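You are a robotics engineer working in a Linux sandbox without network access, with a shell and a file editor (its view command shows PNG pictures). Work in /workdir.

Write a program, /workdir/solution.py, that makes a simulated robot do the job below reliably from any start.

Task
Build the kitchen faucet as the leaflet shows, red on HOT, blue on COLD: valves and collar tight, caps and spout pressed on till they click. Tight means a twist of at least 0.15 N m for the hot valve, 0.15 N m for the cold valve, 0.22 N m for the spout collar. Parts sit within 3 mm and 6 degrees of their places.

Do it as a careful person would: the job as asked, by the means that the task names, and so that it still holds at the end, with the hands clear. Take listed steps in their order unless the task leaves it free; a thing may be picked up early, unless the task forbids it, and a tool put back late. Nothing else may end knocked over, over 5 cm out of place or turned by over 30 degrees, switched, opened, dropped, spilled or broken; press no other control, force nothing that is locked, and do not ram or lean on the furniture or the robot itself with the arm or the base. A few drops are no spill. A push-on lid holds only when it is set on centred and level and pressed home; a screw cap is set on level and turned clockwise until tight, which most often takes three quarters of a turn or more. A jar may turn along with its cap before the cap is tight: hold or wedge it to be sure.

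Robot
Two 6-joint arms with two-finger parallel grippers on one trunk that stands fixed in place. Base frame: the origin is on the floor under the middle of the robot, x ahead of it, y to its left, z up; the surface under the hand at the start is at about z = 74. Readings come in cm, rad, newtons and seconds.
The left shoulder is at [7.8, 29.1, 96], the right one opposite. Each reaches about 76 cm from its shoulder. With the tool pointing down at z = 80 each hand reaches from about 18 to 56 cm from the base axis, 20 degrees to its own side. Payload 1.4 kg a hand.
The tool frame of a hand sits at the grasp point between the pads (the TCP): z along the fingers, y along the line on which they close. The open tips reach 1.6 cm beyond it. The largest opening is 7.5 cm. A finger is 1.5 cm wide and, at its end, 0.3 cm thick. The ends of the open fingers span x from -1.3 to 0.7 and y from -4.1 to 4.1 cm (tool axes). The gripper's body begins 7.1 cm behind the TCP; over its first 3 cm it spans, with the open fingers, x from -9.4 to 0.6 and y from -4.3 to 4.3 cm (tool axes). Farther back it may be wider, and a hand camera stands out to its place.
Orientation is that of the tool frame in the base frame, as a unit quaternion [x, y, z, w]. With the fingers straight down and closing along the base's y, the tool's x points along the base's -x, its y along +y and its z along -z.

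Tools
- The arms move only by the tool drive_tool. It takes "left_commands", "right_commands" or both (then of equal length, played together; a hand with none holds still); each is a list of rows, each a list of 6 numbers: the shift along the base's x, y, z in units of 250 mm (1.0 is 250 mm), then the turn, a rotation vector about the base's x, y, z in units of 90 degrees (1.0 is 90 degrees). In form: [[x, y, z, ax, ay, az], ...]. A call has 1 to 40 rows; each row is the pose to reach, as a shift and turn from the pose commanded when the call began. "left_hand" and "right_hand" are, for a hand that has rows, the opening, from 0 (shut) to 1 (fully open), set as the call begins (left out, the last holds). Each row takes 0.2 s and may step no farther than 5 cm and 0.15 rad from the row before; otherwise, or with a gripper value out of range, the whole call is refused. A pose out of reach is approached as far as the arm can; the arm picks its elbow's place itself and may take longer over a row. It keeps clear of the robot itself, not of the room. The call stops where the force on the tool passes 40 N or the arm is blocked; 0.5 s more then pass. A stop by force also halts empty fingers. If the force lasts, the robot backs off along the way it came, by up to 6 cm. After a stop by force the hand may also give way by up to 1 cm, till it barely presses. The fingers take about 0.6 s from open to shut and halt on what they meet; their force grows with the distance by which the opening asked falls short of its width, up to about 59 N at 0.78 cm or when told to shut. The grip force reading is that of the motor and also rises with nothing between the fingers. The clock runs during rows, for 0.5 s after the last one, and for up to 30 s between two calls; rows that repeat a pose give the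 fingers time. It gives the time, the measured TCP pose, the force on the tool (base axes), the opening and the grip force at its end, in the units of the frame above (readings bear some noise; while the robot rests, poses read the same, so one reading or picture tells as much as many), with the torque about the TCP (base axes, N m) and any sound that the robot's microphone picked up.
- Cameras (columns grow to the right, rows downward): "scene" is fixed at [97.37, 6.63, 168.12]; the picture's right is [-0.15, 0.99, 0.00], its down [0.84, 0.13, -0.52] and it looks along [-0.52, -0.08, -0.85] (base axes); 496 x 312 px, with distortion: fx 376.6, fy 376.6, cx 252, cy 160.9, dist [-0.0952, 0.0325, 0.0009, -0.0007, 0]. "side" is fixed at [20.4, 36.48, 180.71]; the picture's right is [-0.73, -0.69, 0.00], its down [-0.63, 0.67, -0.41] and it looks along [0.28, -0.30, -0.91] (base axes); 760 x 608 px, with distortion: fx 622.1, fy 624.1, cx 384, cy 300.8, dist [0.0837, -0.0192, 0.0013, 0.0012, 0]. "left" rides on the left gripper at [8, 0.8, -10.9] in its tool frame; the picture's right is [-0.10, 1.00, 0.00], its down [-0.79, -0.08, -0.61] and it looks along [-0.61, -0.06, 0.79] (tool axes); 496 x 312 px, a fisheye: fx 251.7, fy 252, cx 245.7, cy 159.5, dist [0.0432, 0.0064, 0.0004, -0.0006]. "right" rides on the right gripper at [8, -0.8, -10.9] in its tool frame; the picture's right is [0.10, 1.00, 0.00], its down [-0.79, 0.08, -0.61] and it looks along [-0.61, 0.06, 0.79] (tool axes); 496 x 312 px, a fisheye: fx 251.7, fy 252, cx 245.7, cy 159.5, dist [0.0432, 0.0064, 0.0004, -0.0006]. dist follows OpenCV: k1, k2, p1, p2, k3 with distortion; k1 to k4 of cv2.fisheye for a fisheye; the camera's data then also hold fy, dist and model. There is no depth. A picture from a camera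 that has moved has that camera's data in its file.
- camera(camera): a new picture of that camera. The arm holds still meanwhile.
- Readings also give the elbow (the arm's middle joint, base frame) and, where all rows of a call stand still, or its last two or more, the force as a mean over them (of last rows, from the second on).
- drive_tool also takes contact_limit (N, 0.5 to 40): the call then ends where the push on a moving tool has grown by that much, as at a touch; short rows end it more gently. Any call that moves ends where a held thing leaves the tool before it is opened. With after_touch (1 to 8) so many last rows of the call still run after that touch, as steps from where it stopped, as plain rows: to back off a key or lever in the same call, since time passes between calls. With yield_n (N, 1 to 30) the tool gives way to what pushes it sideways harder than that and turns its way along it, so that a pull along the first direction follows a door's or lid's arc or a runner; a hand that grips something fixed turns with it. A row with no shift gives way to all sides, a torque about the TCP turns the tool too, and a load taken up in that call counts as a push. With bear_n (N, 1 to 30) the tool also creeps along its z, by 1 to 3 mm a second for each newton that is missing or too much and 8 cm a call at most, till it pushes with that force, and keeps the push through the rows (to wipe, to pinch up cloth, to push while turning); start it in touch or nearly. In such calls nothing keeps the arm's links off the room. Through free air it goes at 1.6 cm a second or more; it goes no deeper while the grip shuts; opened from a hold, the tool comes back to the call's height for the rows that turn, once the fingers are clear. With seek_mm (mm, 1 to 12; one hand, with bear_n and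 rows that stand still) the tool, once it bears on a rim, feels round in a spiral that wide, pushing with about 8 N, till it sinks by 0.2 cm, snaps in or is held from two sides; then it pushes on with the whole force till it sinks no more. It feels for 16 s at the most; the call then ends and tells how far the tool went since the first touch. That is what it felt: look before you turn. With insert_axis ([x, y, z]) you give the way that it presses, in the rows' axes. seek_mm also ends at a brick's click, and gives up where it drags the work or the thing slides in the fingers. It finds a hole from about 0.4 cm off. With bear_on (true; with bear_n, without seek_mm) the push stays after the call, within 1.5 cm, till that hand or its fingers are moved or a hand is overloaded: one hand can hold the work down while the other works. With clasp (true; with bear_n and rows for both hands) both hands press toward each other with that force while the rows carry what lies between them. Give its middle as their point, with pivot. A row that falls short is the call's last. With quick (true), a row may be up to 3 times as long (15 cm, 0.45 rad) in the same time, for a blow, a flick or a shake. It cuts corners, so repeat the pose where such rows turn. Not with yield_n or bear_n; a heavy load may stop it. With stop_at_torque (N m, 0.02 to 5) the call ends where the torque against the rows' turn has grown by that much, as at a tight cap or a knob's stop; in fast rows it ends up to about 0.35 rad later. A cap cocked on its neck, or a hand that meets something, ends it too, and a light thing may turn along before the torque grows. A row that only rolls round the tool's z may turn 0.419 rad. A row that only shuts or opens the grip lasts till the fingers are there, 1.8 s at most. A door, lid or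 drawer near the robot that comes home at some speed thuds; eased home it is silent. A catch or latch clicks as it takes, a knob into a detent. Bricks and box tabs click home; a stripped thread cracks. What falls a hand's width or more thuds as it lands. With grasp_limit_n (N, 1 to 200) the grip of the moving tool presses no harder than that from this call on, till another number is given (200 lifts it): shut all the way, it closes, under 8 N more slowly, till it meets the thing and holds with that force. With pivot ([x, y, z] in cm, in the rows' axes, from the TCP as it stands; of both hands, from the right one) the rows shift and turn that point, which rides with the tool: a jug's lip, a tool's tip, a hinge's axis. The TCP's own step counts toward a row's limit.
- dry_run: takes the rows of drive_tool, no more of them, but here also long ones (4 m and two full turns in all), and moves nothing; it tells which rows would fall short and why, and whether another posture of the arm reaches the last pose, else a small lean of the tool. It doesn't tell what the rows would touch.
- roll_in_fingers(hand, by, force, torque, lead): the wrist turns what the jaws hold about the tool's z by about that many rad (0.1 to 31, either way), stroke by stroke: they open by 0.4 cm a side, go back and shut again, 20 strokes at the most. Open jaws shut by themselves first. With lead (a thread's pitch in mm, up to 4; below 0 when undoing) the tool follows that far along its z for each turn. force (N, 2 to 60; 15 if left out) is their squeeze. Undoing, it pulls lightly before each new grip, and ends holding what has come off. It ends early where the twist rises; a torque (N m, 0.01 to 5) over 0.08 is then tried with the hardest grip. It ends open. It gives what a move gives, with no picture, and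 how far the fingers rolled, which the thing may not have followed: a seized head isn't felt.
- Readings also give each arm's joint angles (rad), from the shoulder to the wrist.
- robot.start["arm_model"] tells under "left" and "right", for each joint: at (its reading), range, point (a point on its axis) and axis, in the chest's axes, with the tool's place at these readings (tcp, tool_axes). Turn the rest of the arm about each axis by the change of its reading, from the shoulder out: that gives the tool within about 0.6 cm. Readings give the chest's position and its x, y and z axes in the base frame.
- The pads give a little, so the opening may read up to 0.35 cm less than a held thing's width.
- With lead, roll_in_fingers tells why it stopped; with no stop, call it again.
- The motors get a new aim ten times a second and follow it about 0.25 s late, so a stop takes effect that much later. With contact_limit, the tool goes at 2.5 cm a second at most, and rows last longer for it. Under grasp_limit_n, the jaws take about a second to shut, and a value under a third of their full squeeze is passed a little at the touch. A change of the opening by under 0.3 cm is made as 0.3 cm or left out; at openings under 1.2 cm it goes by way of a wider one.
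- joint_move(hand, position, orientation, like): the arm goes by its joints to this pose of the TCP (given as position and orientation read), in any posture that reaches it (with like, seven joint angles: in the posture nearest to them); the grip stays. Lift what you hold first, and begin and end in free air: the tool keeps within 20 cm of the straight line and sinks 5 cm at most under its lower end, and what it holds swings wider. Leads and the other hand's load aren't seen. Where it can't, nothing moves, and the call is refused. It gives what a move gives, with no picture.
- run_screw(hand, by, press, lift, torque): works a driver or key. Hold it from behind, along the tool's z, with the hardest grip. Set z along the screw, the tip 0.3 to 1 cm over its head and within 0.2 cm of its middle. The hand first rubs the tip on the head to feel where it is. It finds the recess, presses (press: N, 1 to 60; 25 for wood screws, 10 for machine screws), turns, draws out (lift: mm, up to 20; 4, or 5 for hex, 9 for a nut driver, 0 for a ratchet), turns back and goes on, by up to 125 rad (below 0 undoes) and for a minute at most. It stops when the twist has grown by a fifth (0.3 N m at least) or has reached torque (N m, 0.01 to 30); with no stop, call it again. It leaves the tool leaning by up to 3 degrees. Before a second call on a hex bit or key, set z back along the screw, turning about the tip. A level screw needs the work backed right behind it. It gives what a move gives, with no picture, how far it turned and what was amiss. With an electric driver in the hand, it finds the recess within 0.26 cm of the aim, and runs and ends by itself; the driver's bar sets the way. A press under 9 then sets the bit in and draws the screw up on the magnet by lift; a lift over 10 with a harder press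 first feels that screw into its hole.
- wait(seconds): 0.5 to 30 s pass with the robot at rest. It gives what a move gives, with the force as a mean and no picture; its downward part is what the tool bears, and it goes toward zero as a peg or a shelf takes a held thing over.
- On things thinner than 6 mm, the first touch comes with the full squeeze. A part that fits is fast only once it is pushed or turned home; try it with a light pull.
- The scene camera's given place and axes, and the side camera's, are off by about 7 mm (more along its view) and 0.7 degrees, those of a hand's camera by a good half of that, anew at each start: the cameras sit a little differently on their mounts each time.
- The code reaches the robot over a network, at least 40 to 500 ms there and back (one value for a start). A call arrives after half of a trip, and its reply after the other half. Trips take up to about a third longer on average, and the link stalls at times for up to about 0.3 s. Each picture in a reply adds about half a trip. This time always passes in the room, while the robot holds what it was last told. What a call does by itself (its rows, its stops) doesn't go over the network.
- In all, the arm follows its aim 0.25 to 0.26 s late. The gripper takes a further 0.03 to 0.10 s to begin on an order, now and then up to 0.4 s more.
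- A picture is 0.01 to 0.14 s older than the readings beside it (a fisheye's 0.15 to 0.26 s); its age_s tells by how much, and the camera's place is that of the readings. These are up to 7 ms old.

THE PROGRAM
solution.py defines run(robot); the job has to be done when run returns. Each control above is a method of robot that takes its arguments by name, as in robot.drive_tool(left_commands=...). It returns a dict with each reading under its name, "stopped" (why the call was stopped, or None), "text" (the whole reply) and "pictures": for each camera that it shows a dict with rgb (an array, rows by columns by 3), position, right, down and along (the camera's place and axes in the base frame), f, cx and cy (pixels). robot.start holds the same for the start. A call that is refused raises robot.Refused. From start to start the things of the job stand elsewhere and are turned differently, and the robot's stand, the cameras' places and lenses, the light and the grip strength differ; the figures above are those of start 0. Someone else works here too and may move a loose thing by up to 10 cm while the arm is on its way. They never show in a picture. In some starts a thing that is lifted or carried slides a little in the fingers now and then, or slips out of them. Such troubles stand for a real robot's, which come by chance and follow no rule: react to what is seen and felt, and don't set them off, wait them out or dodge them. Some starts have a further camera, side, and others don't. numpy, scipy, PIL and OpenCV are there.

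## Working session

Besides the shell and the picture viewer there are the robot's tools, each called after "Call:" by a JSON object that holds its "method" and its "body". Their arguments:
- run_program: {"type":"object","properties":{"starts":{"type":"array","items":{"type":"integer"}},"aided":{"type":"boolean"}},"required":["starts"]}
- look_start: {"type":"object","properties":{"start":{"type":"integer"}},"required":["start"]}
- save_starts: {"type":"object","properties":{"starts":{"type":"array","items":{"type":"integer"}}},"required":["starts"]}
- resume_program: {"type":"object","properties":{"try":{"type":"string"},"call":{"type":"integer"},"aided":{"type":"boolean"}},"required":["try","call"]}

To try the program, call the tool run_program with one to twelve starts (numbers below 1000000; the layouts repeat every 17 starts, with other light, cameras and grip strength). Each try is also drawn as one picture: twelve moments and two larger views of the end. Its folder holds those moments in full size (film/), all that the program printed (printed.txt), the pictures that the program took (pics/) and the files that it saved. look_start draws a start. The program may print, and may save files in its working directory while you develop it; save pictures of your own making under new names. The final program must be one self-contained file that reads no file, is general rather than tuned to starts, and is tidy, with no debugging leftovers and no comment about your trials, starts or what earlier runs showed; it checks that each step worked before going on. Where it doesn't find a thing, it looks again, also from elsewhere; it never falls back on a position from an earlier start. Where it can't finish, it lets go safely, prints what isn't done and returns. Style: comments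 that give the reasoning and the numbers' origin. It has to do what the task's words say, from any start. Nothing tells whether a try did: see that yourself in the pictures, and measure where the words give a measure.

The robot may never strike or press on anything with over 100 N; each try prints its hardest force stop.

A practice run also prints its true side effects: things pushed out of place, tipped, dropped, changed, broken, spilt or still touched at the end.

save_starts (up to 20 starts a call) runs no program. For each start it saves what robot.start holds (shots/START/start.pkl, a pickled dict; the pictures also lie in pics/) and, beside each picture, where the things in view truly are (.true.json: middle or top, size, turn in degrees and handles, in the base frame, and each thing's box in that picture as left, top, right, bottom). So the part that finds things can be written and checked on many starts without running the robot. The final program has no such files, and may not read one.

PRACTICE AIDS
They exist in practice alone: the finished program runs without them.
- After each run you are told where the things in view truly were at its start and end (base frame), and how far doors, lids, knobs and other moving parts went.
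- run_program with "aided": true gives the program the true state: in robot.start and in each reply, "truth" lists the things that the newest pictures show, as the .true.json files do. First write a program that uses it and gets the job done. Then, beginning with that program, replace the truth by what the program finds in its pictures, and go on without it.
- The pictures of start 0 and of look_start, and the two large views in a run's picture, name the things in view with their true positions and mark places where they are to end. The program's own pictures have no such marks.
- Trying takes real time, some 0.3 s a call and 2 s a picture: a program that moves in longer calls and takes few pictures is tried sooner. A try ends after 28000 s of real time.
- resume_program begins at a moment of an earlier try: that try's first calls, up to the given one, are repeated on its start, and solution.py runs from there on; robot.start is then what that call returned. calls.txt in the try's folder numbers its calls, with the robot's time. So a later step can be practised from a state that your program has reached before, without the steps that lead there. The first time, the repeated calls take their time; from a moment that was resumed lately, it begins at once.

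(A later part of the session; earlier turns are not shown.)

```bash
cd /workdir; ls; wc -l src/*.py dev/*.py
```

```text
__pycache__
dev
dv.py
mk.sh
pics
runs
shots
solution.py
src
src_old1
src_old2
src_old3
src_old4
start0
tl.py
v
   161 src/10_geo.py
   150 src/20_arm.py
   150 src/30_plan.py
    95 src/40_see.py
   371 src/45_fit.py
    83 src/50_faucet.py
   101 src/55_parts.py
   202 src/60_scene.py
   202 src/65_grips.py
   217 src/70_crew.py
   124 src/75_hands.py
   253 src/80_fit_in.py
   156 src/85_job.py
    98 dev/ba.py
   110 dev/base.py
    29 dev/bias.py
    25 dev/col.py
    36 dev/col2.py
    30 dev/col3.py
    17 dev/e1.py
    23 dev/e2.py
    28 dev/e3.py
     7 dev/e4.py
    13 dev/e5.py
    19 dev/e6.py
    25 dev/em.py
    32 dev/exp.py
    21 dev/f1.py
    12 dev/f2.py
    13 dev/f3.py
     5 dev/f4.py
    12 dev/f5.py
    25 dev/f6.py
    28 dev/f7.py
    38 dev/fing.py
    41 dev/fing2.py
     3 dev/g1.py
    22 dev/g2.py
     2 dev/g3.py
     5 dev/g4.py
   116 dev/h.py
    24 dev/lay.py
    24 dev/p1.py
     8 dev/p2.py
    14 dev/p3.py
    53 dev/prof.py
    28 dev/prof2.py
    37 dev/rec.py
    11 dev/t1.py
    20 dev/t10.py
    13 dev/t2.py
    16 dev/t3.py
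    14 dev/t4.py
    14 dev/t5.py
    15 dev/t6.py
    11 dev/t7.py
    31 dev/t8.py
    13 dev/t9.py
   113 dev/x.py
  3559 total
```

```bash
cd /workdir; cat src/80_fit_in.py
```

```text
# ------------------------------------------------------------------ the leaflet's steps

class Step:
    """One step of the leaflet. The heights are those of the part's foot: where it first can meet
    what it goes onto, below which it is surely on, where it is let go, and where it ends. side
    is 1 for HOT, -1 for COLD. A part that clicks takes a push (N); one that screws, a twist (N m)."""

    def __init__(self, kind, side, entry, inside, release, seated, push=0.0, twist=0.0):
        self.kind, self.side, self.push, self.twist = kind, side, push, twist
        self.entry, self.inside, self.release, self.seated = entry, inside, release, seated
        self.name = {1: "hot ", 0: "", -1: "cold "}[side] + kind.name.split()[-1]
        # The handles have to stand square and the spout to face the front; the others may have any turn.
        self.period = kind.period if kind in (HANDLE, SPOUT) else 0.0


STEPS = (
    # The fingers can't open inside of the seat, so the washer falls its last 6 mm.
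    [Step(WASHER, side, SEAT_TOP, 79.85, 79.4, 78.8) for side in (1, -1)]
    # A valve goes over the washer's stem, and its thread then draws it in by 5 mm.
    + [Step(kind, side, 81.6, 80.6, 80.0, 79.5, twist=0.15) for kind, side in ((HOT_VALVE, 1), (COLD_VALVE, -1))]
    + [Step(SHROUD, side, 81.9, 79.1, DECK_TOP, DECK_TOP) for side in (1, -1)]
    + [Step(HANDLE, side, 86.2, 84.1, 83.6, 83.6) for side in (1, -1)]
    + [Step(kind, side, 86.2, 86.1, 85.25, 85.25, push=20) for kind, side in ((HOT_CAP, 1), (COLD_CAP, -1))]
    # The finger in the seal doesn't pass over the post, so the seal is let go at its top and combed down.
    + [Step(SEAL, 0, POST_TOP, 81.0, 80.35, DECK_TOP), Step(COLLAR, 0, POST_TOP, 79.9, 79.4, 78.9, twist=0.22),
       Step(SPOUT, 0, 83.7, 83.0, 81.5, 81.5, push=28)])


def next_try(misses):
    """Where to try a part next, off the measured middle of its place: the likeliest spot that no miss rules out."""
    spots = np.array([(x, y, 0) for x in np.arange(-10, 11) for y in np.arange(-10, 11)]) * 0.05
    odds = np.exp(-0.5 * (spots ** 2).sum(1) / 0.17 ** 2)
    for miss in misses:
        odds *= 1 - 0.9 * np.exp(-0.5 * ((spots - miss) ** 2).sum(1) / 0.1 ** 2)
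    return spots[odds.argmax()]


class Fitter(Hands):
    """Puts held parts into their places, and screws them tight."""

    def goal(self, step, height):
        return self.scene.front() @ shift(0, step.side * SEAT_Y, height)

    def approach_height(self, step):
        """From this height of its foot on, a part is well clear of what stands in its place."""
        tops = [solid.pose[2, 3] + solid.half[2] for solid in solids_of(self.scene.built)
                if over([solid], place_of(self.goal(step, 0))[None])[0]]
        return max(tops + [step.entry]) + 2.3

    def over_goal(self, arm, step, height):
        """The tool pose that has the held part in line with its place, its foot at this height."""
        return turned_like(self.goal(step, height), arm.holding().pose, step.period) @ inverse(arm.held.pose)

    def sideways(self, arm, step):
        """How far the held part's foot is off the axis of its place."""
        return (place_of(arm.holding().pose) - place_of(self.goal(step, 0))) * [1, 1, 0]

    # -------------------------------------------------------------- measuring at the faucet

    def anchored(self, picture, step, others):
        """The picture with its place taken from the faucet in it, which is surer than the arm's readings."""
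        fit = Fit(self.scene.whole(), picture, shift(*place_of(self.goal(step, step.entry))), spread_of(0.25, 0.01), others)
        if fit.support > 0.3 and fit.count > 40:
            picture.put(self.scene.faucet.pose @ inverse(fit.pose) @ picture.pose, 0.03)
        return picture

    def post_watcher(self, arm, step, unlike=()):
        """Bring the other hand to where it sees the place of the arm's part from the side, if it can.

        A part swings about the line on which the fingers close, so it shows best along that."""
        watcher, put = self.other(arm), self.over_goal(arm, step, step.release)
        points = carry(self.goal(step, step.entry), [(x, y, z) for x in (-0.7, 0.7) for y in (-0.7, 0.7) for z in (0.1, 1.2)])
        azimuth = wrap(heading(put[:, 1]) - heading(points[0] - arm_base(watcher.side)), math.pi)
        hands = [arm.pose, put, raised(backed(put, HANDLING[step.kind].clear_way(inverse(arm.held.pose))), 0.6)]
        pose, cost = self.viewpoint_for(watcher, points, 1.0, 21.0, azimuth, unlike,
                                        hiding=[Fingers(arm.width, self.over_goal(arm, step, step.entry + 0.6))],
                                        solids=[solid for hand in hands for solid in arm_solids(arm.side, hand)])
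        if cost < 12:
            with contextlib.suppress(Setback):
                self.go(watcher, pose, opening=FULL_OPENING)

    def measure(self, arm, step, may_have_slid=False, twice=False):
        """See where the held part is: from its own hand and from the other, which may take two views."""
        pictures = [self.look(arm), self.look(self.other(arm))]
        if twice:
            self.post_watcher(arm, step, pictures[1:])
            pictures.append(self.look(self.other(arm)))
        held, fingers = arm.holding(), Fingers(arm.width, arm.pose)
        pictures = [self.anchored(picture, step, [held, fingers]) for picture in pictures]
        # The fingers fix it along their y; across that it may have slid or swung.
        pivot, others = arm.pose @ shift(*PAD), [self.scene.whole(), fingers]
        seen = held.located(pictures, spread_of((0.2, 0.15, 0.2), (0.012, 0.025, 0.02)), others, pivot)
        if may_have_slid:
            slid = held.located(pictures, spread_of((0.5, 0.15, 0.5), (0.03, 0.2, 0.1)), others, pivot)
            seen = slid if slid.support > 1.12 * seen.support else seen
        if seen.support < 0.35 * step.kind.usual:
            raise Setback(f"the {step.kind.name} can't be made out in the hand")
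        arm.held = Thing(step.kind, inverse(arm.pose) @ seen.pose)
        return distance(place_of(seen.pose), place_of(held.pose)) + 3 * angle_between(seen.pose, turned_like(held.pose, seen.pose, step.period))

    # -------------------------------------------------------------- putting in

    def line_up(self, arm, step, twice):
        """Bring the held part to just over its place, measuring till that changes nothing much."""
        self.measure(arm, step, may_have_slid=True, twice=twice)
        for _ in range(3):
            self.insist(arm.drive([self.over_goal(arm, step, height) for height in (arm.holding().pose[2, 3], step.entry + 0.6)], step=0.8))
            if self.measure(arm, step, twice=twice) < 0.25:
                break

    def insert(self, arm, step, put):
        """Lower the held part into its place, press it home if it has to click, and let go."""
        self.go(arm, raised(put, self.approach_height(step) - step.release))
        self.post_watcher(arm, step)
        misses = []
        while len(misses) < 12:
            if len(misses) % 3 == 0:
                self.line_up(arm, step, twice=bool(misses) or step.kind is SPOUT)
            aim, clicks, entered = next_try(misses), self.rig.clicks, []
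            arm.settle(shift(*aim) @ self.over_goal(arm, step, step.entry + 0.6))

            def steer():     # once it has entered, the part is guided by what it goes onto
                if arm.holding().pose[2, 3] < step.entry - 0.1:
                    return np.zeros(3)
                entered.append(self.sideways(arm, step))
                return aim - entered[-1]

            def clicked():
                return self.rig.clicks > clicks

            depth = arm.holding().pose[2, 3] - step.release + 0.5 * (step.kind not in (WASHER, SEAL))
            if step.kind is WASHER:
                depth = min(depth, carry(arm.pose, hand_shape(arm.side, arm.width)[0][:, :3])[:, 2].min() - SEAT_TOP - 0.3)
            self.sink(arm, depth, 4.0, steer, clicked)
            if step.push and arm.holding().pose[2, 3] < step.inside:
                self.sink(arm, 2.0, step.push, done=clicked)
            if clicked() if step.push else arm.holding().pose[2, 3] < step.inside:
                return
            misses.append(entered[-1] if entered else aim)
            self.relax(arm)
            self.insist(arm.nudge((step.entry + 0.7 - arm.holding().pose[2, 3]) * UP, step=0.5))
        self.insist(arm.nudge((self.approach_height(step) - step.entry) * UP, step=1.0))
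        raise Setback(f"the {step.name} doesn't go in")

    def comb(self, arm, step):
        """Push the seal down its post with a fingertip on either side of that. Tells whether
        they got down to the height of the seated seal."""
        def height():
            return carry(arm.pose, TIPS)[2]

        above = shift(*(place_of(self.goal(step, POST_TOP + 1.2)) - carry(arm.pose, TIPS))) @ arm.pose
        arm.hold_still(1, opening=2.4)
        if self.approach(arm, above):
            self.sink(arm, height() - DECK_TOP - 0.3, 4.0, lambda: (place_of(above) - place_of(arm.pose)) * [1, 1, 0])
            self.relax(arm)
        down = height() < DECK_TOP + 1.0
        self.insist(arm.nudge((POST_TOP + 1.2 - height()) * UP, step=1.0))
        return down

    def check(self, arm, step, goal, guesses):
        """Look at the part that the arm has just let go of, which is to be at goal and may be at one
        of the guesses. Returns it as it is seen, and whether it sits in its place."""
        in_place = Thing(WASHER_STEM if step.kind is WASHER else step.kind, goal.pose)
        pictures, others = [self.look(arm), self.look(self.other(arm))], [Fingers(arm.width, arm.pose)]
        for last in (False, True):
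            pictures = [self.anchored(picture, step, others + [goal]) for picture in pictures]
            others = others + [self.scene.whole()]
            seated = in_place.located(pictures, spread_of(0.1, 0.03), others)
            astray = max((Thing(step.kind, guess).located(pictures, spread_of(0.4, 0.15), others) for guess in guesses),
                         key=lambda part: part.support)
            seen = astray if astray.support > 1.2 * seated.support else seated
            seen.rating = seen.support / step.kind.usual
            # The task allows 3 mm and 6 degrees.
            askew = angle_between(seen.pose, turned_like(goal.pose, seen.pose, step.period))
            sits = seen.rating > 0.5 and distance(seen.middle, goal.middle) < 0.35 and askew < (0.1 if step.period else 0.2)
            if sits or last:
                return seen, sits
            self.unseen = solids_of([goal] + [Thing(step.kind, guess) for guess in guesses])
            pictures, others = self.try_looks(arm, [(goal.middle, 0.5, 17 + step.kind.size, {"azimuth": a}) for a in (-0.6, 0.6)]), []
            self.unseen = []

    # -------------------------------------------------------------- screwing

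    def strokes(self, centre, opening):
        """The arm, the tool's tilt, and the first azimuth and the sweep of the longest stroke that is clear."""
        best = (-np.inf,)
        azimuths, tilts = np.radians(np.arange(-180, 181, 10)), np.arange(0.1, 0.95, 0.08)
        for arm in self.arms:
            tools = centre @ pointing(azimuths[None], tilts[:, None] + 0 * azimuths) @ shift(*-PAD)
            costs = (strain(arm, tools, opening, self.solids(arm, other_parked=True))
                     + strain(arm, raised(tools, -0.4), opening, []) + strain(arm, raised(tools, 7), opening, []))
            for (k, tilt), sixths in itertools.product(enumerate(tilts), (1, 2, 3)):
                worst = np.lib.stride_tricks.sliding_window_view(costs[k], 6 * sixths + 1).max(1)
                worth = 0.6 * sixths - worst.min() - 3 * (tilt - 0.26) ** 2
                if worth > best[0]:
                    best = worth, arm, tilt, azimuths[worst.argmin() + 6 * sixths], sixths * math.pi / 3
        if best[0] < -10:
            raise Setback("there is no room for the hand to turn")
        return best[1:]

    def screw(self, step, part):
        """Turn the part clockwise, stroke by stroke, till it takes well over the twist that is asked."""
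        height, width = (81.8, 2.9) if step.kind is not COLLAR else (82.4, 3.3)
        centre, opening = self.goal(step, height), width + 1.5
        arm, tilt, first, sweep = self.strokes(centre, opening)

        def tools(start, end, press=0.0):
            azimuths = np.linspace(start, end, 2 + int(abs(end - start) / 0.11))[1:]
            return raised(centre, -press) @ pointing(azimuths, tilt) @ shift(*-PAD)

        def azimuth():
            return first + wrap(heading((inverse(centre) @ arm.pose)[:, 1]) - math.pi / 2 - first + sweep / 2) - sweep / 2

        self.park(self.other(arm))
        start = tools(first, first)[-1]
        self.go(arm, raised(start, 7.0), opening=opening)
        turned, idle, tight = 0.0, [], False
        there = self.approach(arm, start)
        while there and not tight and turned < 5 * 2 * math.pi:        # three turns are usual
            arm.hold_still(1, opening=0.0)
            there = width - 0.7 < arm.width < width + 0.4
            for _ in range(12 * there):
                # The thread only takes under a light push, which the soft joints give for 3.5 mm.
                if arm.drive(tools(azimuth(), first - sweep, 0.35), stop_at_torque=0.35):
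                    idle.append(arm.reading("ft_torque")[2])
                    break
                tight = self.holds_twist(arm, centre, np.median(idle or [0.1]) + step.twist + 0.2)
                if tight or azimuth() < first - sweep + 0.05:
                    break
            turned += first - azimuth()
            part.pose = self.goal(step, step.seated if tight else step.release) @ spin(Z, azimuth() + math.pi / 2)
            self.relax(arm)
            arm.hold_still(1, opening=opening)
            if there and not tight:
                self.insist(arm.drive(tools(azimuth(), first), turn=0.14))
                arm.settle(start, 0.12)
        self.insist(arm.nudge(7.0 * UP))
        if not tight:
            raise Setback(f"the {step.name} doesn't get tight")

    def holds_twist(self, arm, centre, twist):
        """Turn on by small steps; tells whether the twist then rises to this and stays."""
        twists = []
        for _ in range(8):
            self.insist(arm.drive(centre @ spin(Z, -0.04) @ inverse(centre) @ arm.to_true(arm.aim), rest=3))
            twists.append(arm.reading("ft_torque")[2])
            if len(twists) > 1 and min(twists[-2:]) > twist:
                return True
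            if len(twists) > 2 and twists[-1] < twists[-3] + 0.1 and twists[-1] < twist:
                break
        return False
```

```bash
cd /workdir; cat src/85_job.py
```

```text
# ------------------------------------------------------------------ the job

class Defeat(Exception):
    """The job can't be finished."""


class Job(Fitter):
    """Builds the faucet step by step, and takes a step up anew where it goes wrong."""

    def __init__(self, robot):
        super().__init__(robot)
        self.left = list(STEPS)      # the steps that aren't done yet

    def next_move(self, part, step, for_later=False):
        """The move that brings this loose part nearer to its place."""
        everything = self.scene.loose
        self.scene.loose = [other for other in everything if other is not part]
        solids = {arm: self.solids(arm, other_parked=True) for arm in self.arms}
        spots = free_spots(self.scene, self.things())
        self.scene.loose = everything
        return Planner(part.shape, self.scene, solids, self.shunned).plan(
            part.pose, self.goal(step, step.release), self.approach_height(step) - step.release, spots, for_later)

    def candidates(self, step):
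        """The loose parts for this step, the one farthest to its side first."""
        parts = [part for part in self.scene.loose if part.shape is step.kind]
        return sorted(parts, key=lambda part: -step.side * carry(inverse(self.scene.front()), part.middle)[1])

    def fetch(self, step, for_later=False):
        """Pick up a part for this step; returns the move that it is taken for."""
        for away in (30.0, 24.0, 20.0):
            if not self.candidates(step):
                self.search([], away=away)
        if not self.candidates(step):
            raise Defeat(f"no {step.kind.name} was found")
        part = self.candidates(step)[0]
        move = self.next_move(part, step, for_later)
        arm = move.arm or min(self.arms, key=lambda arm: distance(arm_base(arm.side), part.middle))
        for _ in range(2):       # an arm finds its way best by its own camera
            part, pictures = self.inspect(part, arm)
            move = self.next_move(part, step, for_later)
            if move.arm in (arm, None):
                break
            arm = move.arm
        if move.cost > 30:
            raise Setback(f"the {step.kind.name} is out of reach")
        self.park(self.other(move.arm))
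        self.take(move, part, [picture for picture in pictures if picture.arm is move.arm])
        return move

    def bring_forward(self, step):
        """Move this step's part now if it will be hard to get at once the faucet has grown beside it."""
        scene, earlier = self.scene, STEPS[:STEPS.index(step)]
        parts = self.candidates(step)
        if not parts or not over(scene.on_faucet([block(shift(8.0), 20, 25, 0, 1)]), parts[0].middle[None])[0]:
            return
        self.scene = copy.copy(scene)
        self.scene.built = [Thing(each.kind, self.goal(each, each.seated)) for each in earlier]
        self.scene.loose = [part for part in scene.loose if part.shape in [each.kind for each in STEPS[len(earlier):]]]
        later = self.next_move(parts[0], step).cost
        self.scene = scene
        if later > 8 and self.next_move(parts[0], step, for_later=True).cost < later - 2:
            move = self.fetch(step, for_later=True)
            self.set_down(move.arm, move.put, move.rest)

    def put_in(self, step):
        for _ in range(4):
            move = self.fetch(step)
            if move.rest is None:
                break
            self.set_down(move.arm, move.put, move.rest)
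        else:
            raise Setback(f"the {step.name} couldn't be brought into a good grip")
        arm, opening = move.arm, move.grip.opening
        self.insert(arm, step, move.put)
        part, way, felt = arm.holding(), HANDLING[step.kind].clear_way(inverse(arm.held.pose)), True
        self.scene.lost.append(part)      # until it is seen to sit well
        if step.kind is SEAL:
            self.relax(arm)
            self.insist(arm.nudge(0.2 * UP))      # the inner fingertip opens across the post's top
            self.let_go(arm, 1.6, 0.5)
            felt = any(self.comb(arm, step) for _ in range(2))
            self.withdraw(arm, 3.0)
        else:
            self.let_go(arm, opening, way)
        goal = Thing(step.kind, turned_like(self.goal(step, step.release if step.twist else step.seated), part.pose, step.period))
        seen, sits = self.check(arm, step, goal, [part.pose, raised(part.pose, step.entry - part.pose[2, 3])])
        if sits and felt:
            self.scene.lost.remove(part)
            self.scene.built.append(Thing(step.kind, turned_like(goal.pose, seen.pose, step.period)))
            return
        if seen.rating > 0.6:
            self.scene.lost.remove(part)
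            self.scene.loose.append(Thing(step.kind, seen.pose))
        raise Setback(f"the {step.name} doesn't sit well")

    def do(self, step):
        if len(self.scene.built) == STEPS.index(step):
            self.put_in(step)
        if step.twist:
            self.screw(step, self.scene.built[-1])
        self.left.remove(step)

    def recover(self):
        """Empty the hands, and look round the places where parts were lost."""
        for arm in self.arms:
            if arm.held is not None:
                if arm.slipped or arm.width < EMPTY:
                    self.scene.lost.append(arm.holding())
                    arm.held, arm.slipped = None, False
                    arm.nudge(3.0 * UP, step=1.0)
                else:
                    self.lay_aside(arm)
        while self.scene.lost:
            part = self.scene.lost[0]
            self.search([], near=part.middle, reach=10.0 + part.shape.size)
            self.scene.lost = [other for other in self.scene.lost if other is not part]

    def persist(self, action, *arguments, tries=7):
        for k in range(tries):
            try:
                if k:
                    self.recover()
                return action(*arguments)
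            except Setback as setback:
                print(f"Setback: {setback}")
        raise Defeat("it went wrong too often")

    def build(self):
        for step in STEPS:
            self.persist(self.bring_forward, step)
        for step in STEPS:
            self.persist(self.do, step)

    def stand_down(self):
        """Put away what is held, and take the hands clear."""
        for arm in sorted(self.arms, key=lambda arm: arm.held is None):
            with contextlib.suppress(Setback):
                if arm.held is not None:
                    self.lay_aside(arm)
        for arm in self.arms[::-1] + self.arms:      # one may be in the other's way
            with contextlib.suppress(Setback):
                self.park(arm)


def run(robot):
    job = Job(robot)
    try:
        job.persist(job.survey, tries=2)
        job.build()
    except Defeat as defeat:
        print(f"Giving up: {defeat}")
    job.stand_down()
    print("Not done: " + ", ".join(step.name for step in job.left) if job.left else "The faucet is built.")
```

```bash
cd /workdir; cat src/10_geo.py src/20_arm.py src/30_plan.py
```

```text
import contextlib
import copy
import functools
import itertools
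import math
from collections import Counter

import cv2
import numpy as np
from scipy import ndimage
from scipy.optimize import least_squares
from scipy.spatial.transform import Rotation

TABLE = 74.0
UP = np.array([0.0, 0.0, 1.0])
X, Y, Z = 0, 1, 2


# ------------------------------------------------------------------ poses
# A pose is a 4 x 4 matrix. Most helpers also take stacks of them.

def unit(v):
    v = np.asarray(v, float)
    return v / (np.linalg.norm(v, axis=-1, keepdims=True) + 1e-12)


def shift(x=0.0, y=0.0, z=0.0):
    x, y, z = np.broadcast_arrays(x, y, z)
    T = np.tile(np.eye(4), x.shape + (1, 1))
    T[..., 0, 3], T[..., 1, 3], T[..., 2, 3] = x, y, z
    return T


def spin(axis, angle):
    angle = np.asarray(angle, float)
    T = np.tile(np.eye(4), angle.shape + (1, 1))
    i, j = (axis + 1) % 3, (axis + 2) % 3
    T[..., i, i] = T[..., j, j] = np.cos(angle)
    T[..., j, i], T[..., i, j] = np.sin(angle), -np.sin(angle)
    return T


def frame(position, rotvec=(0.0, 0.0, 0.0)):
    T = shift(*position)
    T[:3, :3] = cv2.Rodrigues(np.array(rotvec, float))[0]
    return T


def place_of(T):
    return T[..., :3, 3]


def rotvec_between(A, B):
    """The turn, about the base's axes, that takes pose A to pose B."""
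    return Rotation.from_matrix(B[..., :3, :3] @ np.swapaxes(A[..., :3, :3], -1, -2)).as_rotvec()


def angle_between(A, B):
    return np.arccos(np.clip(((A[..., :3, :3] * B[..., :3, :3]).sum((-1, -2)) - 1) / 2, -1, 1))


def inverse(T):
    return np.linalg.inv(T)


def carry(T, points):
    """Points given in frame T, in the frame that T is given in."""
    return np.asarray(points, float) @ np.swapaxes(T[..., :3, :3], -1, -2) + (
        T[:3, 3] if T.ndim == 2 else T[..., None, :3, 3])


def moved(T, step, rotvec=(0.0, 0.0, 0.0)):
    """Pose T shifted along, and turned in place about, the base's axes."""
    return frame(place_of(T) + step, rotvec) @ shift(*-place_of(T)) @ T


def raised(T, height):
    return shift(z=height) @ T


def backed(T, way):
    """Tool pose T drawn back along its fingers."""
    return T @ shift(z=-way)


def wrap(angle, period=2 * math.pi):
    return (angle + period / 2) % period - period / 2


def heading(v):
    return math.atan2(v[1], v[0])


def distance(a, b):
    return float(np.linalg.norm(np.asarray(a, float) - b))


def turned_like(goal, pose, period):
    """The goal, turned about its axis by whole periods (by any angle if that is 0) to be most like pose."""
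    relative = inverse(goal) @ pose
    angle = math.atan2(relative[1, 0] - relative[0, 1], relative[0, 0] + relative[1, 1])
    return goal @ spin(Z, angle - (wrap(angle, period) if period else 0.0))


DOWN = np.diag([-1.0, 1.0, -1.0, 1.0])


def pointing(azimuth, tilt):
    """Tool with its fingers down, leaning by tilt toward azimuth, camera on the other side."""
    return spin(Z, azimuth) @ spin(Y, -np.asarray(tilt, float)) @ DOWN


# ------------------------------------------------------------------ arm geometry
# Lengths and ranges are those of robot.start["arm_model"], without its dummy joint.

SIDES = {"left": 1.0, "right": -1.0}
JOINT_RANGE = np.array([[-2.583, 3.019], [-1.536, 2.059], [0.035, 3.054],
                        [-1.536, 1.536], [0.035, 3.107], [-2.059, 2.059]])
UPPER_ARM, FOREARM, FOREARM_BEND = 26.4, math.hypot(24.5, 6.0), math.atan2(6.0, 24.5)
WRIST_LINK = 7.4
WRIST_TO_TCP = np.array([4.4, 0.0, 16.63])


def arm_base(side):
    return np.array([6.0, 30.0 * side, 96.0])


def forearm_link(side, q):
    """Frame of the forearm, at the elbow."""
    return (shift(*arm_base(side)) @ spin(Z, -side * q[..., 0]) @ shift(2.0) @ spin(Y, q[..., 1])
            @ shift(z=UPPER_ARM) @ spin(Y, q[..., 2] - math.pi / 2))


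def wrist_link(side, q):
    """Frame of the link between the wrist's pitch and yaw joints, at the yaw joint."""
    return forearm_link(side, q) @ shift(24.5, 0.0, 6.0) @ spin(Y, q[..., 3] - math.pi / 2) @ shift(z=-WRIST_LINK)


def forward(side, q):
    return (wrist_link(side, q) @ spin(X, side * (q[..., 4] - math.pi / 2))
            @ spin(Z, side * q[..., 5]) @ DOWN @ shift(*WRIST_TO_TCP))


def solve_joints(side, T):
    """Elbow-up joint angles for tool pose T, and how many cm the arm could still stretch."""
    wrist = place_of(T) - T[..., :3, :3] @ WRIST_TO_TCP - arm_base(side)
    azimuth = np.arctan2(wrist[..., 1], wrist[..., 0])
    hand = spin(Z, -azimuth) @ T @ DOWN
    yaw = -np.arcsin(np.clip(hand[..., 1, 2], -1, 1))
    pitch = np.arctan2(hand[..., 0, 2], hand[..., 2, 2])
    rest = spin(X, -yaw) @ spin(Y, -pitch) @ hand
    roll = np.arctan2(rest[..., 1, 0], rest[..., 0, 0])
    out = np.hypot(wrist[..., 0], wrist[..., 1]) - 2.0 + WRIST_LINK * np.sin(pitch)
    up = wrist[..., 2] + WRIST_LINK * np.cos(pitch)
    span = np.hypot(out, up)
    bend = np.arccos(np.clip((span ** 2 - UPPER_ARM ** 2 - FOREARM ** 2) / (2 * UPPER_ARM * FOREARM), -1, 1))
    shoulder = np.arctan2(out, up) - np.arctan2(FOREARM * np.sin(bend), UPPER_ARM + FOREARM * np.cos(bend))
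    elbow = bend + FOREARM_BEND
    q = np.stack([-side * azimuth, shoulder, elbow, pitch - shoulder - elbow + math.pi,
                  side * yaw + math.pi / 2, side * roll], -1)
    return q, UPPER_ARM + FOREARM - span


# ------------------------------------------------------------------ moving an arm

FULL_OPENING = 7.5
EMPTY = 0.12      # fingers that shut closer than this hold nothing
# Set-up errors of an arm, as one vector: joint zero offsets (degrees), sag of the joints
# under the arm's weight (degrees at full lever), shift (cm) and turn (degrees) of its camera.
OFFSETS, SAG, CAMERA_SHIFT, CAMERA_TURN = slice(0, 6), slice(6, 10), slice(10, 13), slice(13, 16)
ERROR_SPREAD = np.r_[[1.5] * 6, [0.4] * 4, 0.25, 0.25, 0.45, [0.4] * 3]


def joint_errors(q, errors):
    """True minus read joint angles."""
    upper = q[..., 1]
    fore = upper + q[..., 2] - math.pi / 2
    hand = fore + q[..., 3] - math.pi / 2
    # Horizontal levers (cm) of the three links, weighted by the mass that each joint bears.
    r1, r2, r3 = UPPER_ARM * np.sin(upper), 24.5 * np.cos(fore) + 6 * np.sin(fore), -12 * np.sin(hand)
    load = np.stack([(r1 + 0.7 * r2 + 0.3 * r3) / 30, (r2 + 0.5 * r3) / 25, r3 / 12,
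                     np.cos(q[..., 4]) * np.cos(hand)], -1)
    degrees = errors[OFFSETS] + np.zeros_like(q)
    degrees[..., 1:5] += errors[SAG] * load
    return np.radians(degrees)


class Setback(Exception):
    """Something didn't go as planned, and the step has to be taken up anew."""


class Rig:
    """Makes the robot's calls and keeps its latest readings."""

    def __init__(self, robot):
        self.robot, self.readings, self.clicks = robot, robot.start, 0

    def call(self, name, **arguments):
        try:
            reply = getattr(self.robot, name)(**arguments)
        except self.robot.Refused as refusal:
            raise Setback(f"a call was refused: {refusal}") from refusal
        if "clock" in reply:
            self.readings = reply
        self.clicks += any("heard" in line and ("snap" in line or "click" in line) for line in reply["text"].splitlines())
        return reply


class Arm:
    """One arm. Its methods take and give true poses; the readings' errors are dealt with here."""

    def __init__(self, rig, name):
        self.rig, self.name, self.side = rig, name, SIDES[name]
        self.errors, self.fingertips = np.zeros(len(ERROR_SPREAD)), None
        self.aim = self.read_pose()          # the pose last commanded, as the robot reckons it
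        self.opening = self.width
        self.held = None                     # the part in the hand, with its pose in the tool frame
        self.slipped = False                 # whether that part has been felt to leave it
        camera = rig.robot.start["pictures"][name]
        axes = np.array([camera["right"], camera["down"], camera["along"]], float).T
        self.given_mount = inverse(self.aim) @ frame(camera["position"], Rotation.from_matrix(axes).as_rotvec())

    def reading(self, what):
        return self.rig.readings[f"{self.name}_{what}"]

    def read_pose(self):
        return frame(self.reading("position"), Rotation.from_quat(self.reading("orientation")).as_rotvec())

    def to_true(self, T):
        q = solve_joints(self.side, T)[0]
        return forward(self.side, q + joint_errors(q, self.errors))

    def to_read(self, T):
        q = solve_joints(self.side, T)[0]
        return forward(self.side, q - joint_errors(q, self.errors))

    @property
    def pose(self):
        return self.to_true(self.read_pose())

    @property
    def mount(self):
        """The camera's pose in the tool frame."""
        return self.given_mount @ frame(self.errors[CAMERA_SHIFT], np.radians(self.errors[CAMERA_TURN]))

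    @property
    def width(self):
        return self.reading("gripper_width")

    def holding(self):
        """The held part, where it is in the room."""
        return Thing(self.held.shape, self.pose @ self.held.pose)

    def room(self, T):
        """How far (rad) poses are from the arm's limits; 10 cm of stretch count as one rad."""
        q, stretch = solve_joints(self.side, T)
        q = q - joint_errors(q, self.errors)
        inside = np.minimum(q - JOINT_RANGE[:, 0], JOINT_RANGE[:, 1] - q).min(-1)
        return np.minimum(inside, stretch / 10)

    def rows(self, poses):
        steps = (place_of(poses) - place_of(self.aim)) / 25
        return np.c_[steps, rotvec_between(self.aim, poses) / (math.pi / 2)].tolist()

    def send(self, poses, opening=None, **how):
        """One drive_tool call through these read poses. Tells whether it got to the last."""
        how[f"{self.name}_commands"] = self.rows(poses)
        if opening is not None:
            self.opening = min(opening, FULL_OPENING)
            how[f"{self.name}_hand"] = self.opening / FULL_OPENING
        reply = self.rig.call("drive_tool", **how)
        if self.held is not None and "left the tool" in (reply["stopped"] or ""):
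            self.slipped = True
        # After a stop or a pose out of reach, the robot goes on from where it is.
        self.aim = self.read_pose() if reply["stopped"] or "out of reach" in reply["text"] else poses[-1]
        return not reply["stopped"] and distance(place_of(self.aim), place_of(poses[-1])) < 1.0

    def drive(self, goals, step=3.0, turn=0.12, rest=0, **how):
        """Go through the true poses in straight lines, by step cm and turn rad a row at most."""
        poses, last = [], self.aim
        for goal in self.to_read(np.reshape(goals, (-1, 4, 4))):
            way, about = place_of(goal) - place_of(last), rotvec_between(last, goal)
            count = max(1, math.ceil(max(np.linalg.norm(way) / step, np.linalg.norm(about) / turn)))
            poses += [moved(last, way * k / count, about * k / count) for k in range(1, count + 1)]
            last = goal
        poses = np.array(poses + [last] * rest)
        while len(poses):
            # A row's turn is counted from the call's start, so keep that under half a turn.
            too_far = np.linalg.norm(rotvec_between(self.aim, poses[:40]), axis=1) > 2.8
            count = int(np.argmax(too_far)) if too_far.any() else 40
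            if not self.send(poses[:count], **how):
                return False
            poses = poses[count:]
        return True

    def hold_still(self, rows, **how):
        return self.send(np.tile(self.aim, (rows, 1, 1)), **how)

    def nudge(self, way, about=(0.0, 0.0, 0.0), **how):
        """Move from the commanded pose, so that the joints' lag is kept as it is."""
        return self.drive(moved(self.to_true(self.aim), way, about), **how)

    def settle(self, goal, within=0.06):
        """Take out the millimetres by which the sticking joints rest off their aim, sideways
        above all. Tells whether the hand is then at the goal, or something holds it off."""
        for _ in range(6):
            way, about = place_of(goal) - place_of(self.pose), rotvec_between(self.pose, goal)
            if np.linalg.norm(way * [1, 1, 0.4]) < within or distance(place_of(self.aim), place_of(self.read_pose())) > 0.9:
                break
            self.nudge(0.6 * way, 0.6 * about * (np.linalg.norm(about) > 0.015))
        return distance(place_of(self.pose), place_of(goal)) < 0.3


# ------------------------------------------------------------------ keeping clear

class Solid:
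    """A box, or a cylinder round its z, given by the pose of its middle and its half sizes."""

    def __init__(self, pose, half, is_round=False):
        self.pose, self.half, self.is_round = pose, np.array(half, float), is_round

    def beyond(self, points):
        """How far the points lie outside along each of its axes."""
        x, y, z = np.abs(self.pose[:3, :3].T @ points.reshape(-1, 3).T - (place_of(self.pose) @ self.pose[:3, :3])[:, None])
        x, y = (np.sqrt(x * x + y * y), 0 * y) if self.is_round else (x, y)
        return [(way - half).reshape(points.shape[:-1]) for way, half in zip((x, y, z), self.half)]

    def gap(self, points):
        x, y, z = self.beyond(points)
        return np.sqrt(sum(np.maximum(way, 0) ** 2 for way in (x, y, z))) + np.minimum(np.maximum(np.maximum(x, y), z), 0)

    def contains(self, points):
        x, y, z = self.beyond(points)
        return (x < -0.05) & (y < -0.05) & (z < -0.05)

    def edges(self, eye, spacing):
        return np.zeros((0, 12))


def block(pose, half_x, half_y, low, high):
    return Solid(pose @ shift(z=(low + high) / 2), (half_x, half_y, (high - low) / 2))


def drum(pose, radius, low, high):
    return Solid(pose @ shift(z=(low + high) / 2), (radius, radius, (high - low) / 2), True)


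def placed(pose, solids):
    """Copies of the solids, carried by pose; none if there is no pose."""
    return [] if pose is None else [Solid(pose @ solid.pose, solid.half, solid.is_round) for solid in solids]


# The shelf that the arms stand on, and their shoulders, as the fixed cameras show them.
# The robot refuses to come within about 2 cm of the shelf.
PLATFORM = block(shift(3.5), 11.8, 44.0, 80.2, 86.1)
TRUNK = [Solid(PLATFORM.pose, PLATFORM.half + 1.5)] + [drum(shift(6.0, 30.0 * side), 6.0, 86.0, 104.0) for side in (-1, 1)]

# A finger is a triangular plate, as the hand's own camera shows it. Rows: tool z, x of its far
# edge, and how far its inner and its outer face lie beyond the pad (cm).
FINGER = np.array([[1.57, -0.41, 0.0, 0.27], [0.6, -1.26, 0.0, 0.45], [-0.45, -2.23, 0.04, 0.65],
                   [-1.2, -2.93, 0.09, 0.79], [-2.7, -4.33, 0.2, 1.44], [-4.5, -7.5, 0.3, 2.22],
                   [-5.3, -10.0, 0.3, 2.42], [-6.2, -10.0, 0.3, 2.43]])
FINGER_NEAR_EDGE = 0.67
TIP = FINGER[0, 0]
TIPS = np.array([(FINGER[0, 1] + FINGER_NEAR_EDGE) / 2, 0.0, TIP])      # the middle between the fingers' ends


def hand_shape(side, opening):
    """The gripper as groups of balls (x, y, z, radius) in its tool frame: tips, fingers, body, camera."""
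    rows = []
    for z, far, _, thick in FINGER:
        across = np.linspace(far, FINGER_NEAR_EDGE, 2 + int(-far / 1.6))
        rows.append([(x, sign * (opening / 2 + thick), z, 0) for x in across for sign in (-1, 1)]
                    + [(x, sign * opening / 2, z, 0) for x in across[[0, -1]] for sign in (-1, 1)])
    body = [(x, y, -8.3, 1.3) for x in np.linspace(-8.4, -0.6, 5) for y in (-3.1, -1, 1, 3.1)]
    motor = [(-4.4, 0, z, 3.0) for z in (-11, -14, -17, -20)]
    camera = [(x, 0.4 * side, -12, 0.6) for x in (0, 2, 4, 6)] + [(8.7, 0.8 * side, -11.8, 1.7)]
    return [np.array(group, float) for group in (rows[0], rows[1], sum(rows[2:5], []), sum(rows[5:], body), motor, camera)]


WRIST_BALLS = np.array([[3.0, 0, 0, 3.4], [6.0, 0, 0, 3.4], [4.0, 0, 4.0, 3.4], [0, 0, 7.4, 4.5]])
FOREARM_BALLS = np.array([[0.0, 0, 0, 4.5]] + [[x, 0, 6.0, 3.5] for x in (6, 10, 14, 18, 22)])


def arm_solids(side, tool):
    """An arm at this tool pose as an obstacle, with the 2 cm that the robot keeps between its arms."""
    q = solve_joints(side, tool)[0]
    return [block(tool @ shift(-3.0), 6.0, 6.5, -7.0, 3.0), block(tool @ shift(0.5), 12.0, 6.3, -15.0, -5.0),
            drum(tool @ shift(-4.4), 5.0, -25.0, -7.0), block(wrist_link(side, q) @ shift(2.5), 9.0, 5.5, -5.5, 13.0),
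            block(forearm_link(side, q) @ shift(11.0), 17.0, 5.5, -2.0, 11.5)]


def gaps(arm, poses, opening, solids, load=None):
    """Least distance, up to 3 cm, of the arm and its load (balls in the tool frame) to each solid, at each pose.

    The fingers' ends are meant to come close to things, so their distances count severalfold."""
    q = solve_joints(arm.side, poses)[0]
    groups = [(poses, balls, scale) for balls, scale in zip(hand_shape(arm.side, opening), (3.5, 2, 1, 1, 1, 1))]
    groups += [(wrist_link(arm.side, q), WRIST_BALLS, 1), (forearm_link(arm.side, q), FOREARM_BALLS, 1)]
    groups += [] if load is None else [(poses, load, 1)]
    result = np.full((len(poses), len(solids)), 3.0)
    for frames, balls, scale in groups:
        middle = balls[:, :3].mean(0)
        size = (np.linalg.norm(balls[:, :3] - middle, axis=1) + balls[:, 3]).max()
        middles = carry(frames, [middle])[:, 0]
        for k, solid in enumerate(solids):
            near = solid.gap(middles) < size + 3 / scale
            if near.any():
                gap = (solid.gap(carry(frames[near], balls[:, :3])) - balls[:, 3]).min(1)
                result[near, k] = np.minimum(result[near, k], gap * scale)
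    return result


def strain(arm, poses, opening, solids, margin=1.2):
    """What speaks against each pose: 0 if all is margin away, some units if tight, infinite if out of reach."""
    room = arm.room(poses)
    cost = np.full(room.shape, np.inf)
    able = room > 0.04
    gap = gaps(arm, poses[able], opening, solids)
    cost[able] = ((np.maximum(margin - gap, 0) ** 2).sum(1) + 20 * np.maximum(0.3 - gap, 0).sum(1)
                  + 10 * np.maximum(0.3 - room[able], 0) ** 2)
    return cost


def route(arm, start, goal, solids, load=None):
    """Poses from start to goal: up, across by the joints and down, as low as is clear.

    Where that isn't enough the arm is drawn in as well. Also tells how much room is lacking (cm)."""
    def joints_at(T, height, reach):
        out = place_of(T)[:2] - arm_base(arm.side)[:2]
        inward = -unit(out) * max(0.0, np.linalg.norm(out) - reach)
        q = solve_joints(arm.side, shift(*inward, max(0.0, height - T[2, 3])) @ T)[0]
        return np.clip(q, *(JOINT_RANGE + [0.06, -0.06]).T + joint_errors(q, arm.errors))

    ends = solve_joints(arm.side, np.array([start, goal]))[0]
    best = None
    for reach, height in [(reach, height) for reach in (99, 40, 28) for height in (0, 85, 89, 93, 98, 104, 112)]:
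        corners = [ends[0], joints_at(start, height, reach), joints_at(goal, height, reach), ends[1]]
        legs = [np.linspace(a, b, 2 + int(np.abs(b - a).max() / 0.04))[1:] for a, b in zip(corners, corners[1:])]
        poses = forward(arm.side, np.concatenate(legs))
        gap = gaps(arm, np.r_[poses, [start, goal]], arm.opening, solids, load)
        # The ends may be tight; the need for room grows with the distance from them.
        needs = [np.minimum(tight, 0.5) + 0.3 * (np.linalg.norm(place_of(poses) - place_of(T), axis=1)
                                                 + 10 * angle_between(T, poses))[:, None] for T, tight in zip((start, goal), gap[-2:])]
        lack = (np.minimum(np.minimum(*needs), 2.2) - gap[:-2]).max()
        lack += 5 * max(0.0, (np.minimum(gap[-2:].min(0), 0.4) - gap[:-2]).max() - 0.2)      # a touch is worse still
        if best is None or lack < best[1] - 0.1:
            best = poses, lack
        if lack < 0.1:
            break
    return thinned(start, best[0]), best[1]


def thinned(start, poses):
    """Leave out poses while the steps stay under 3.4 cm and 0.135 rad, which one row can do."""
    kept, last = [], start
    for pose, following in zip(poses, poses[1:]):
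        if distance(place_of(last), place_of(following)) > 3.4 or angle_between(last, following) > 0.135:
            kept.append(pose)
            last = pose
    return np.array(kept + [poses[-1]])
```

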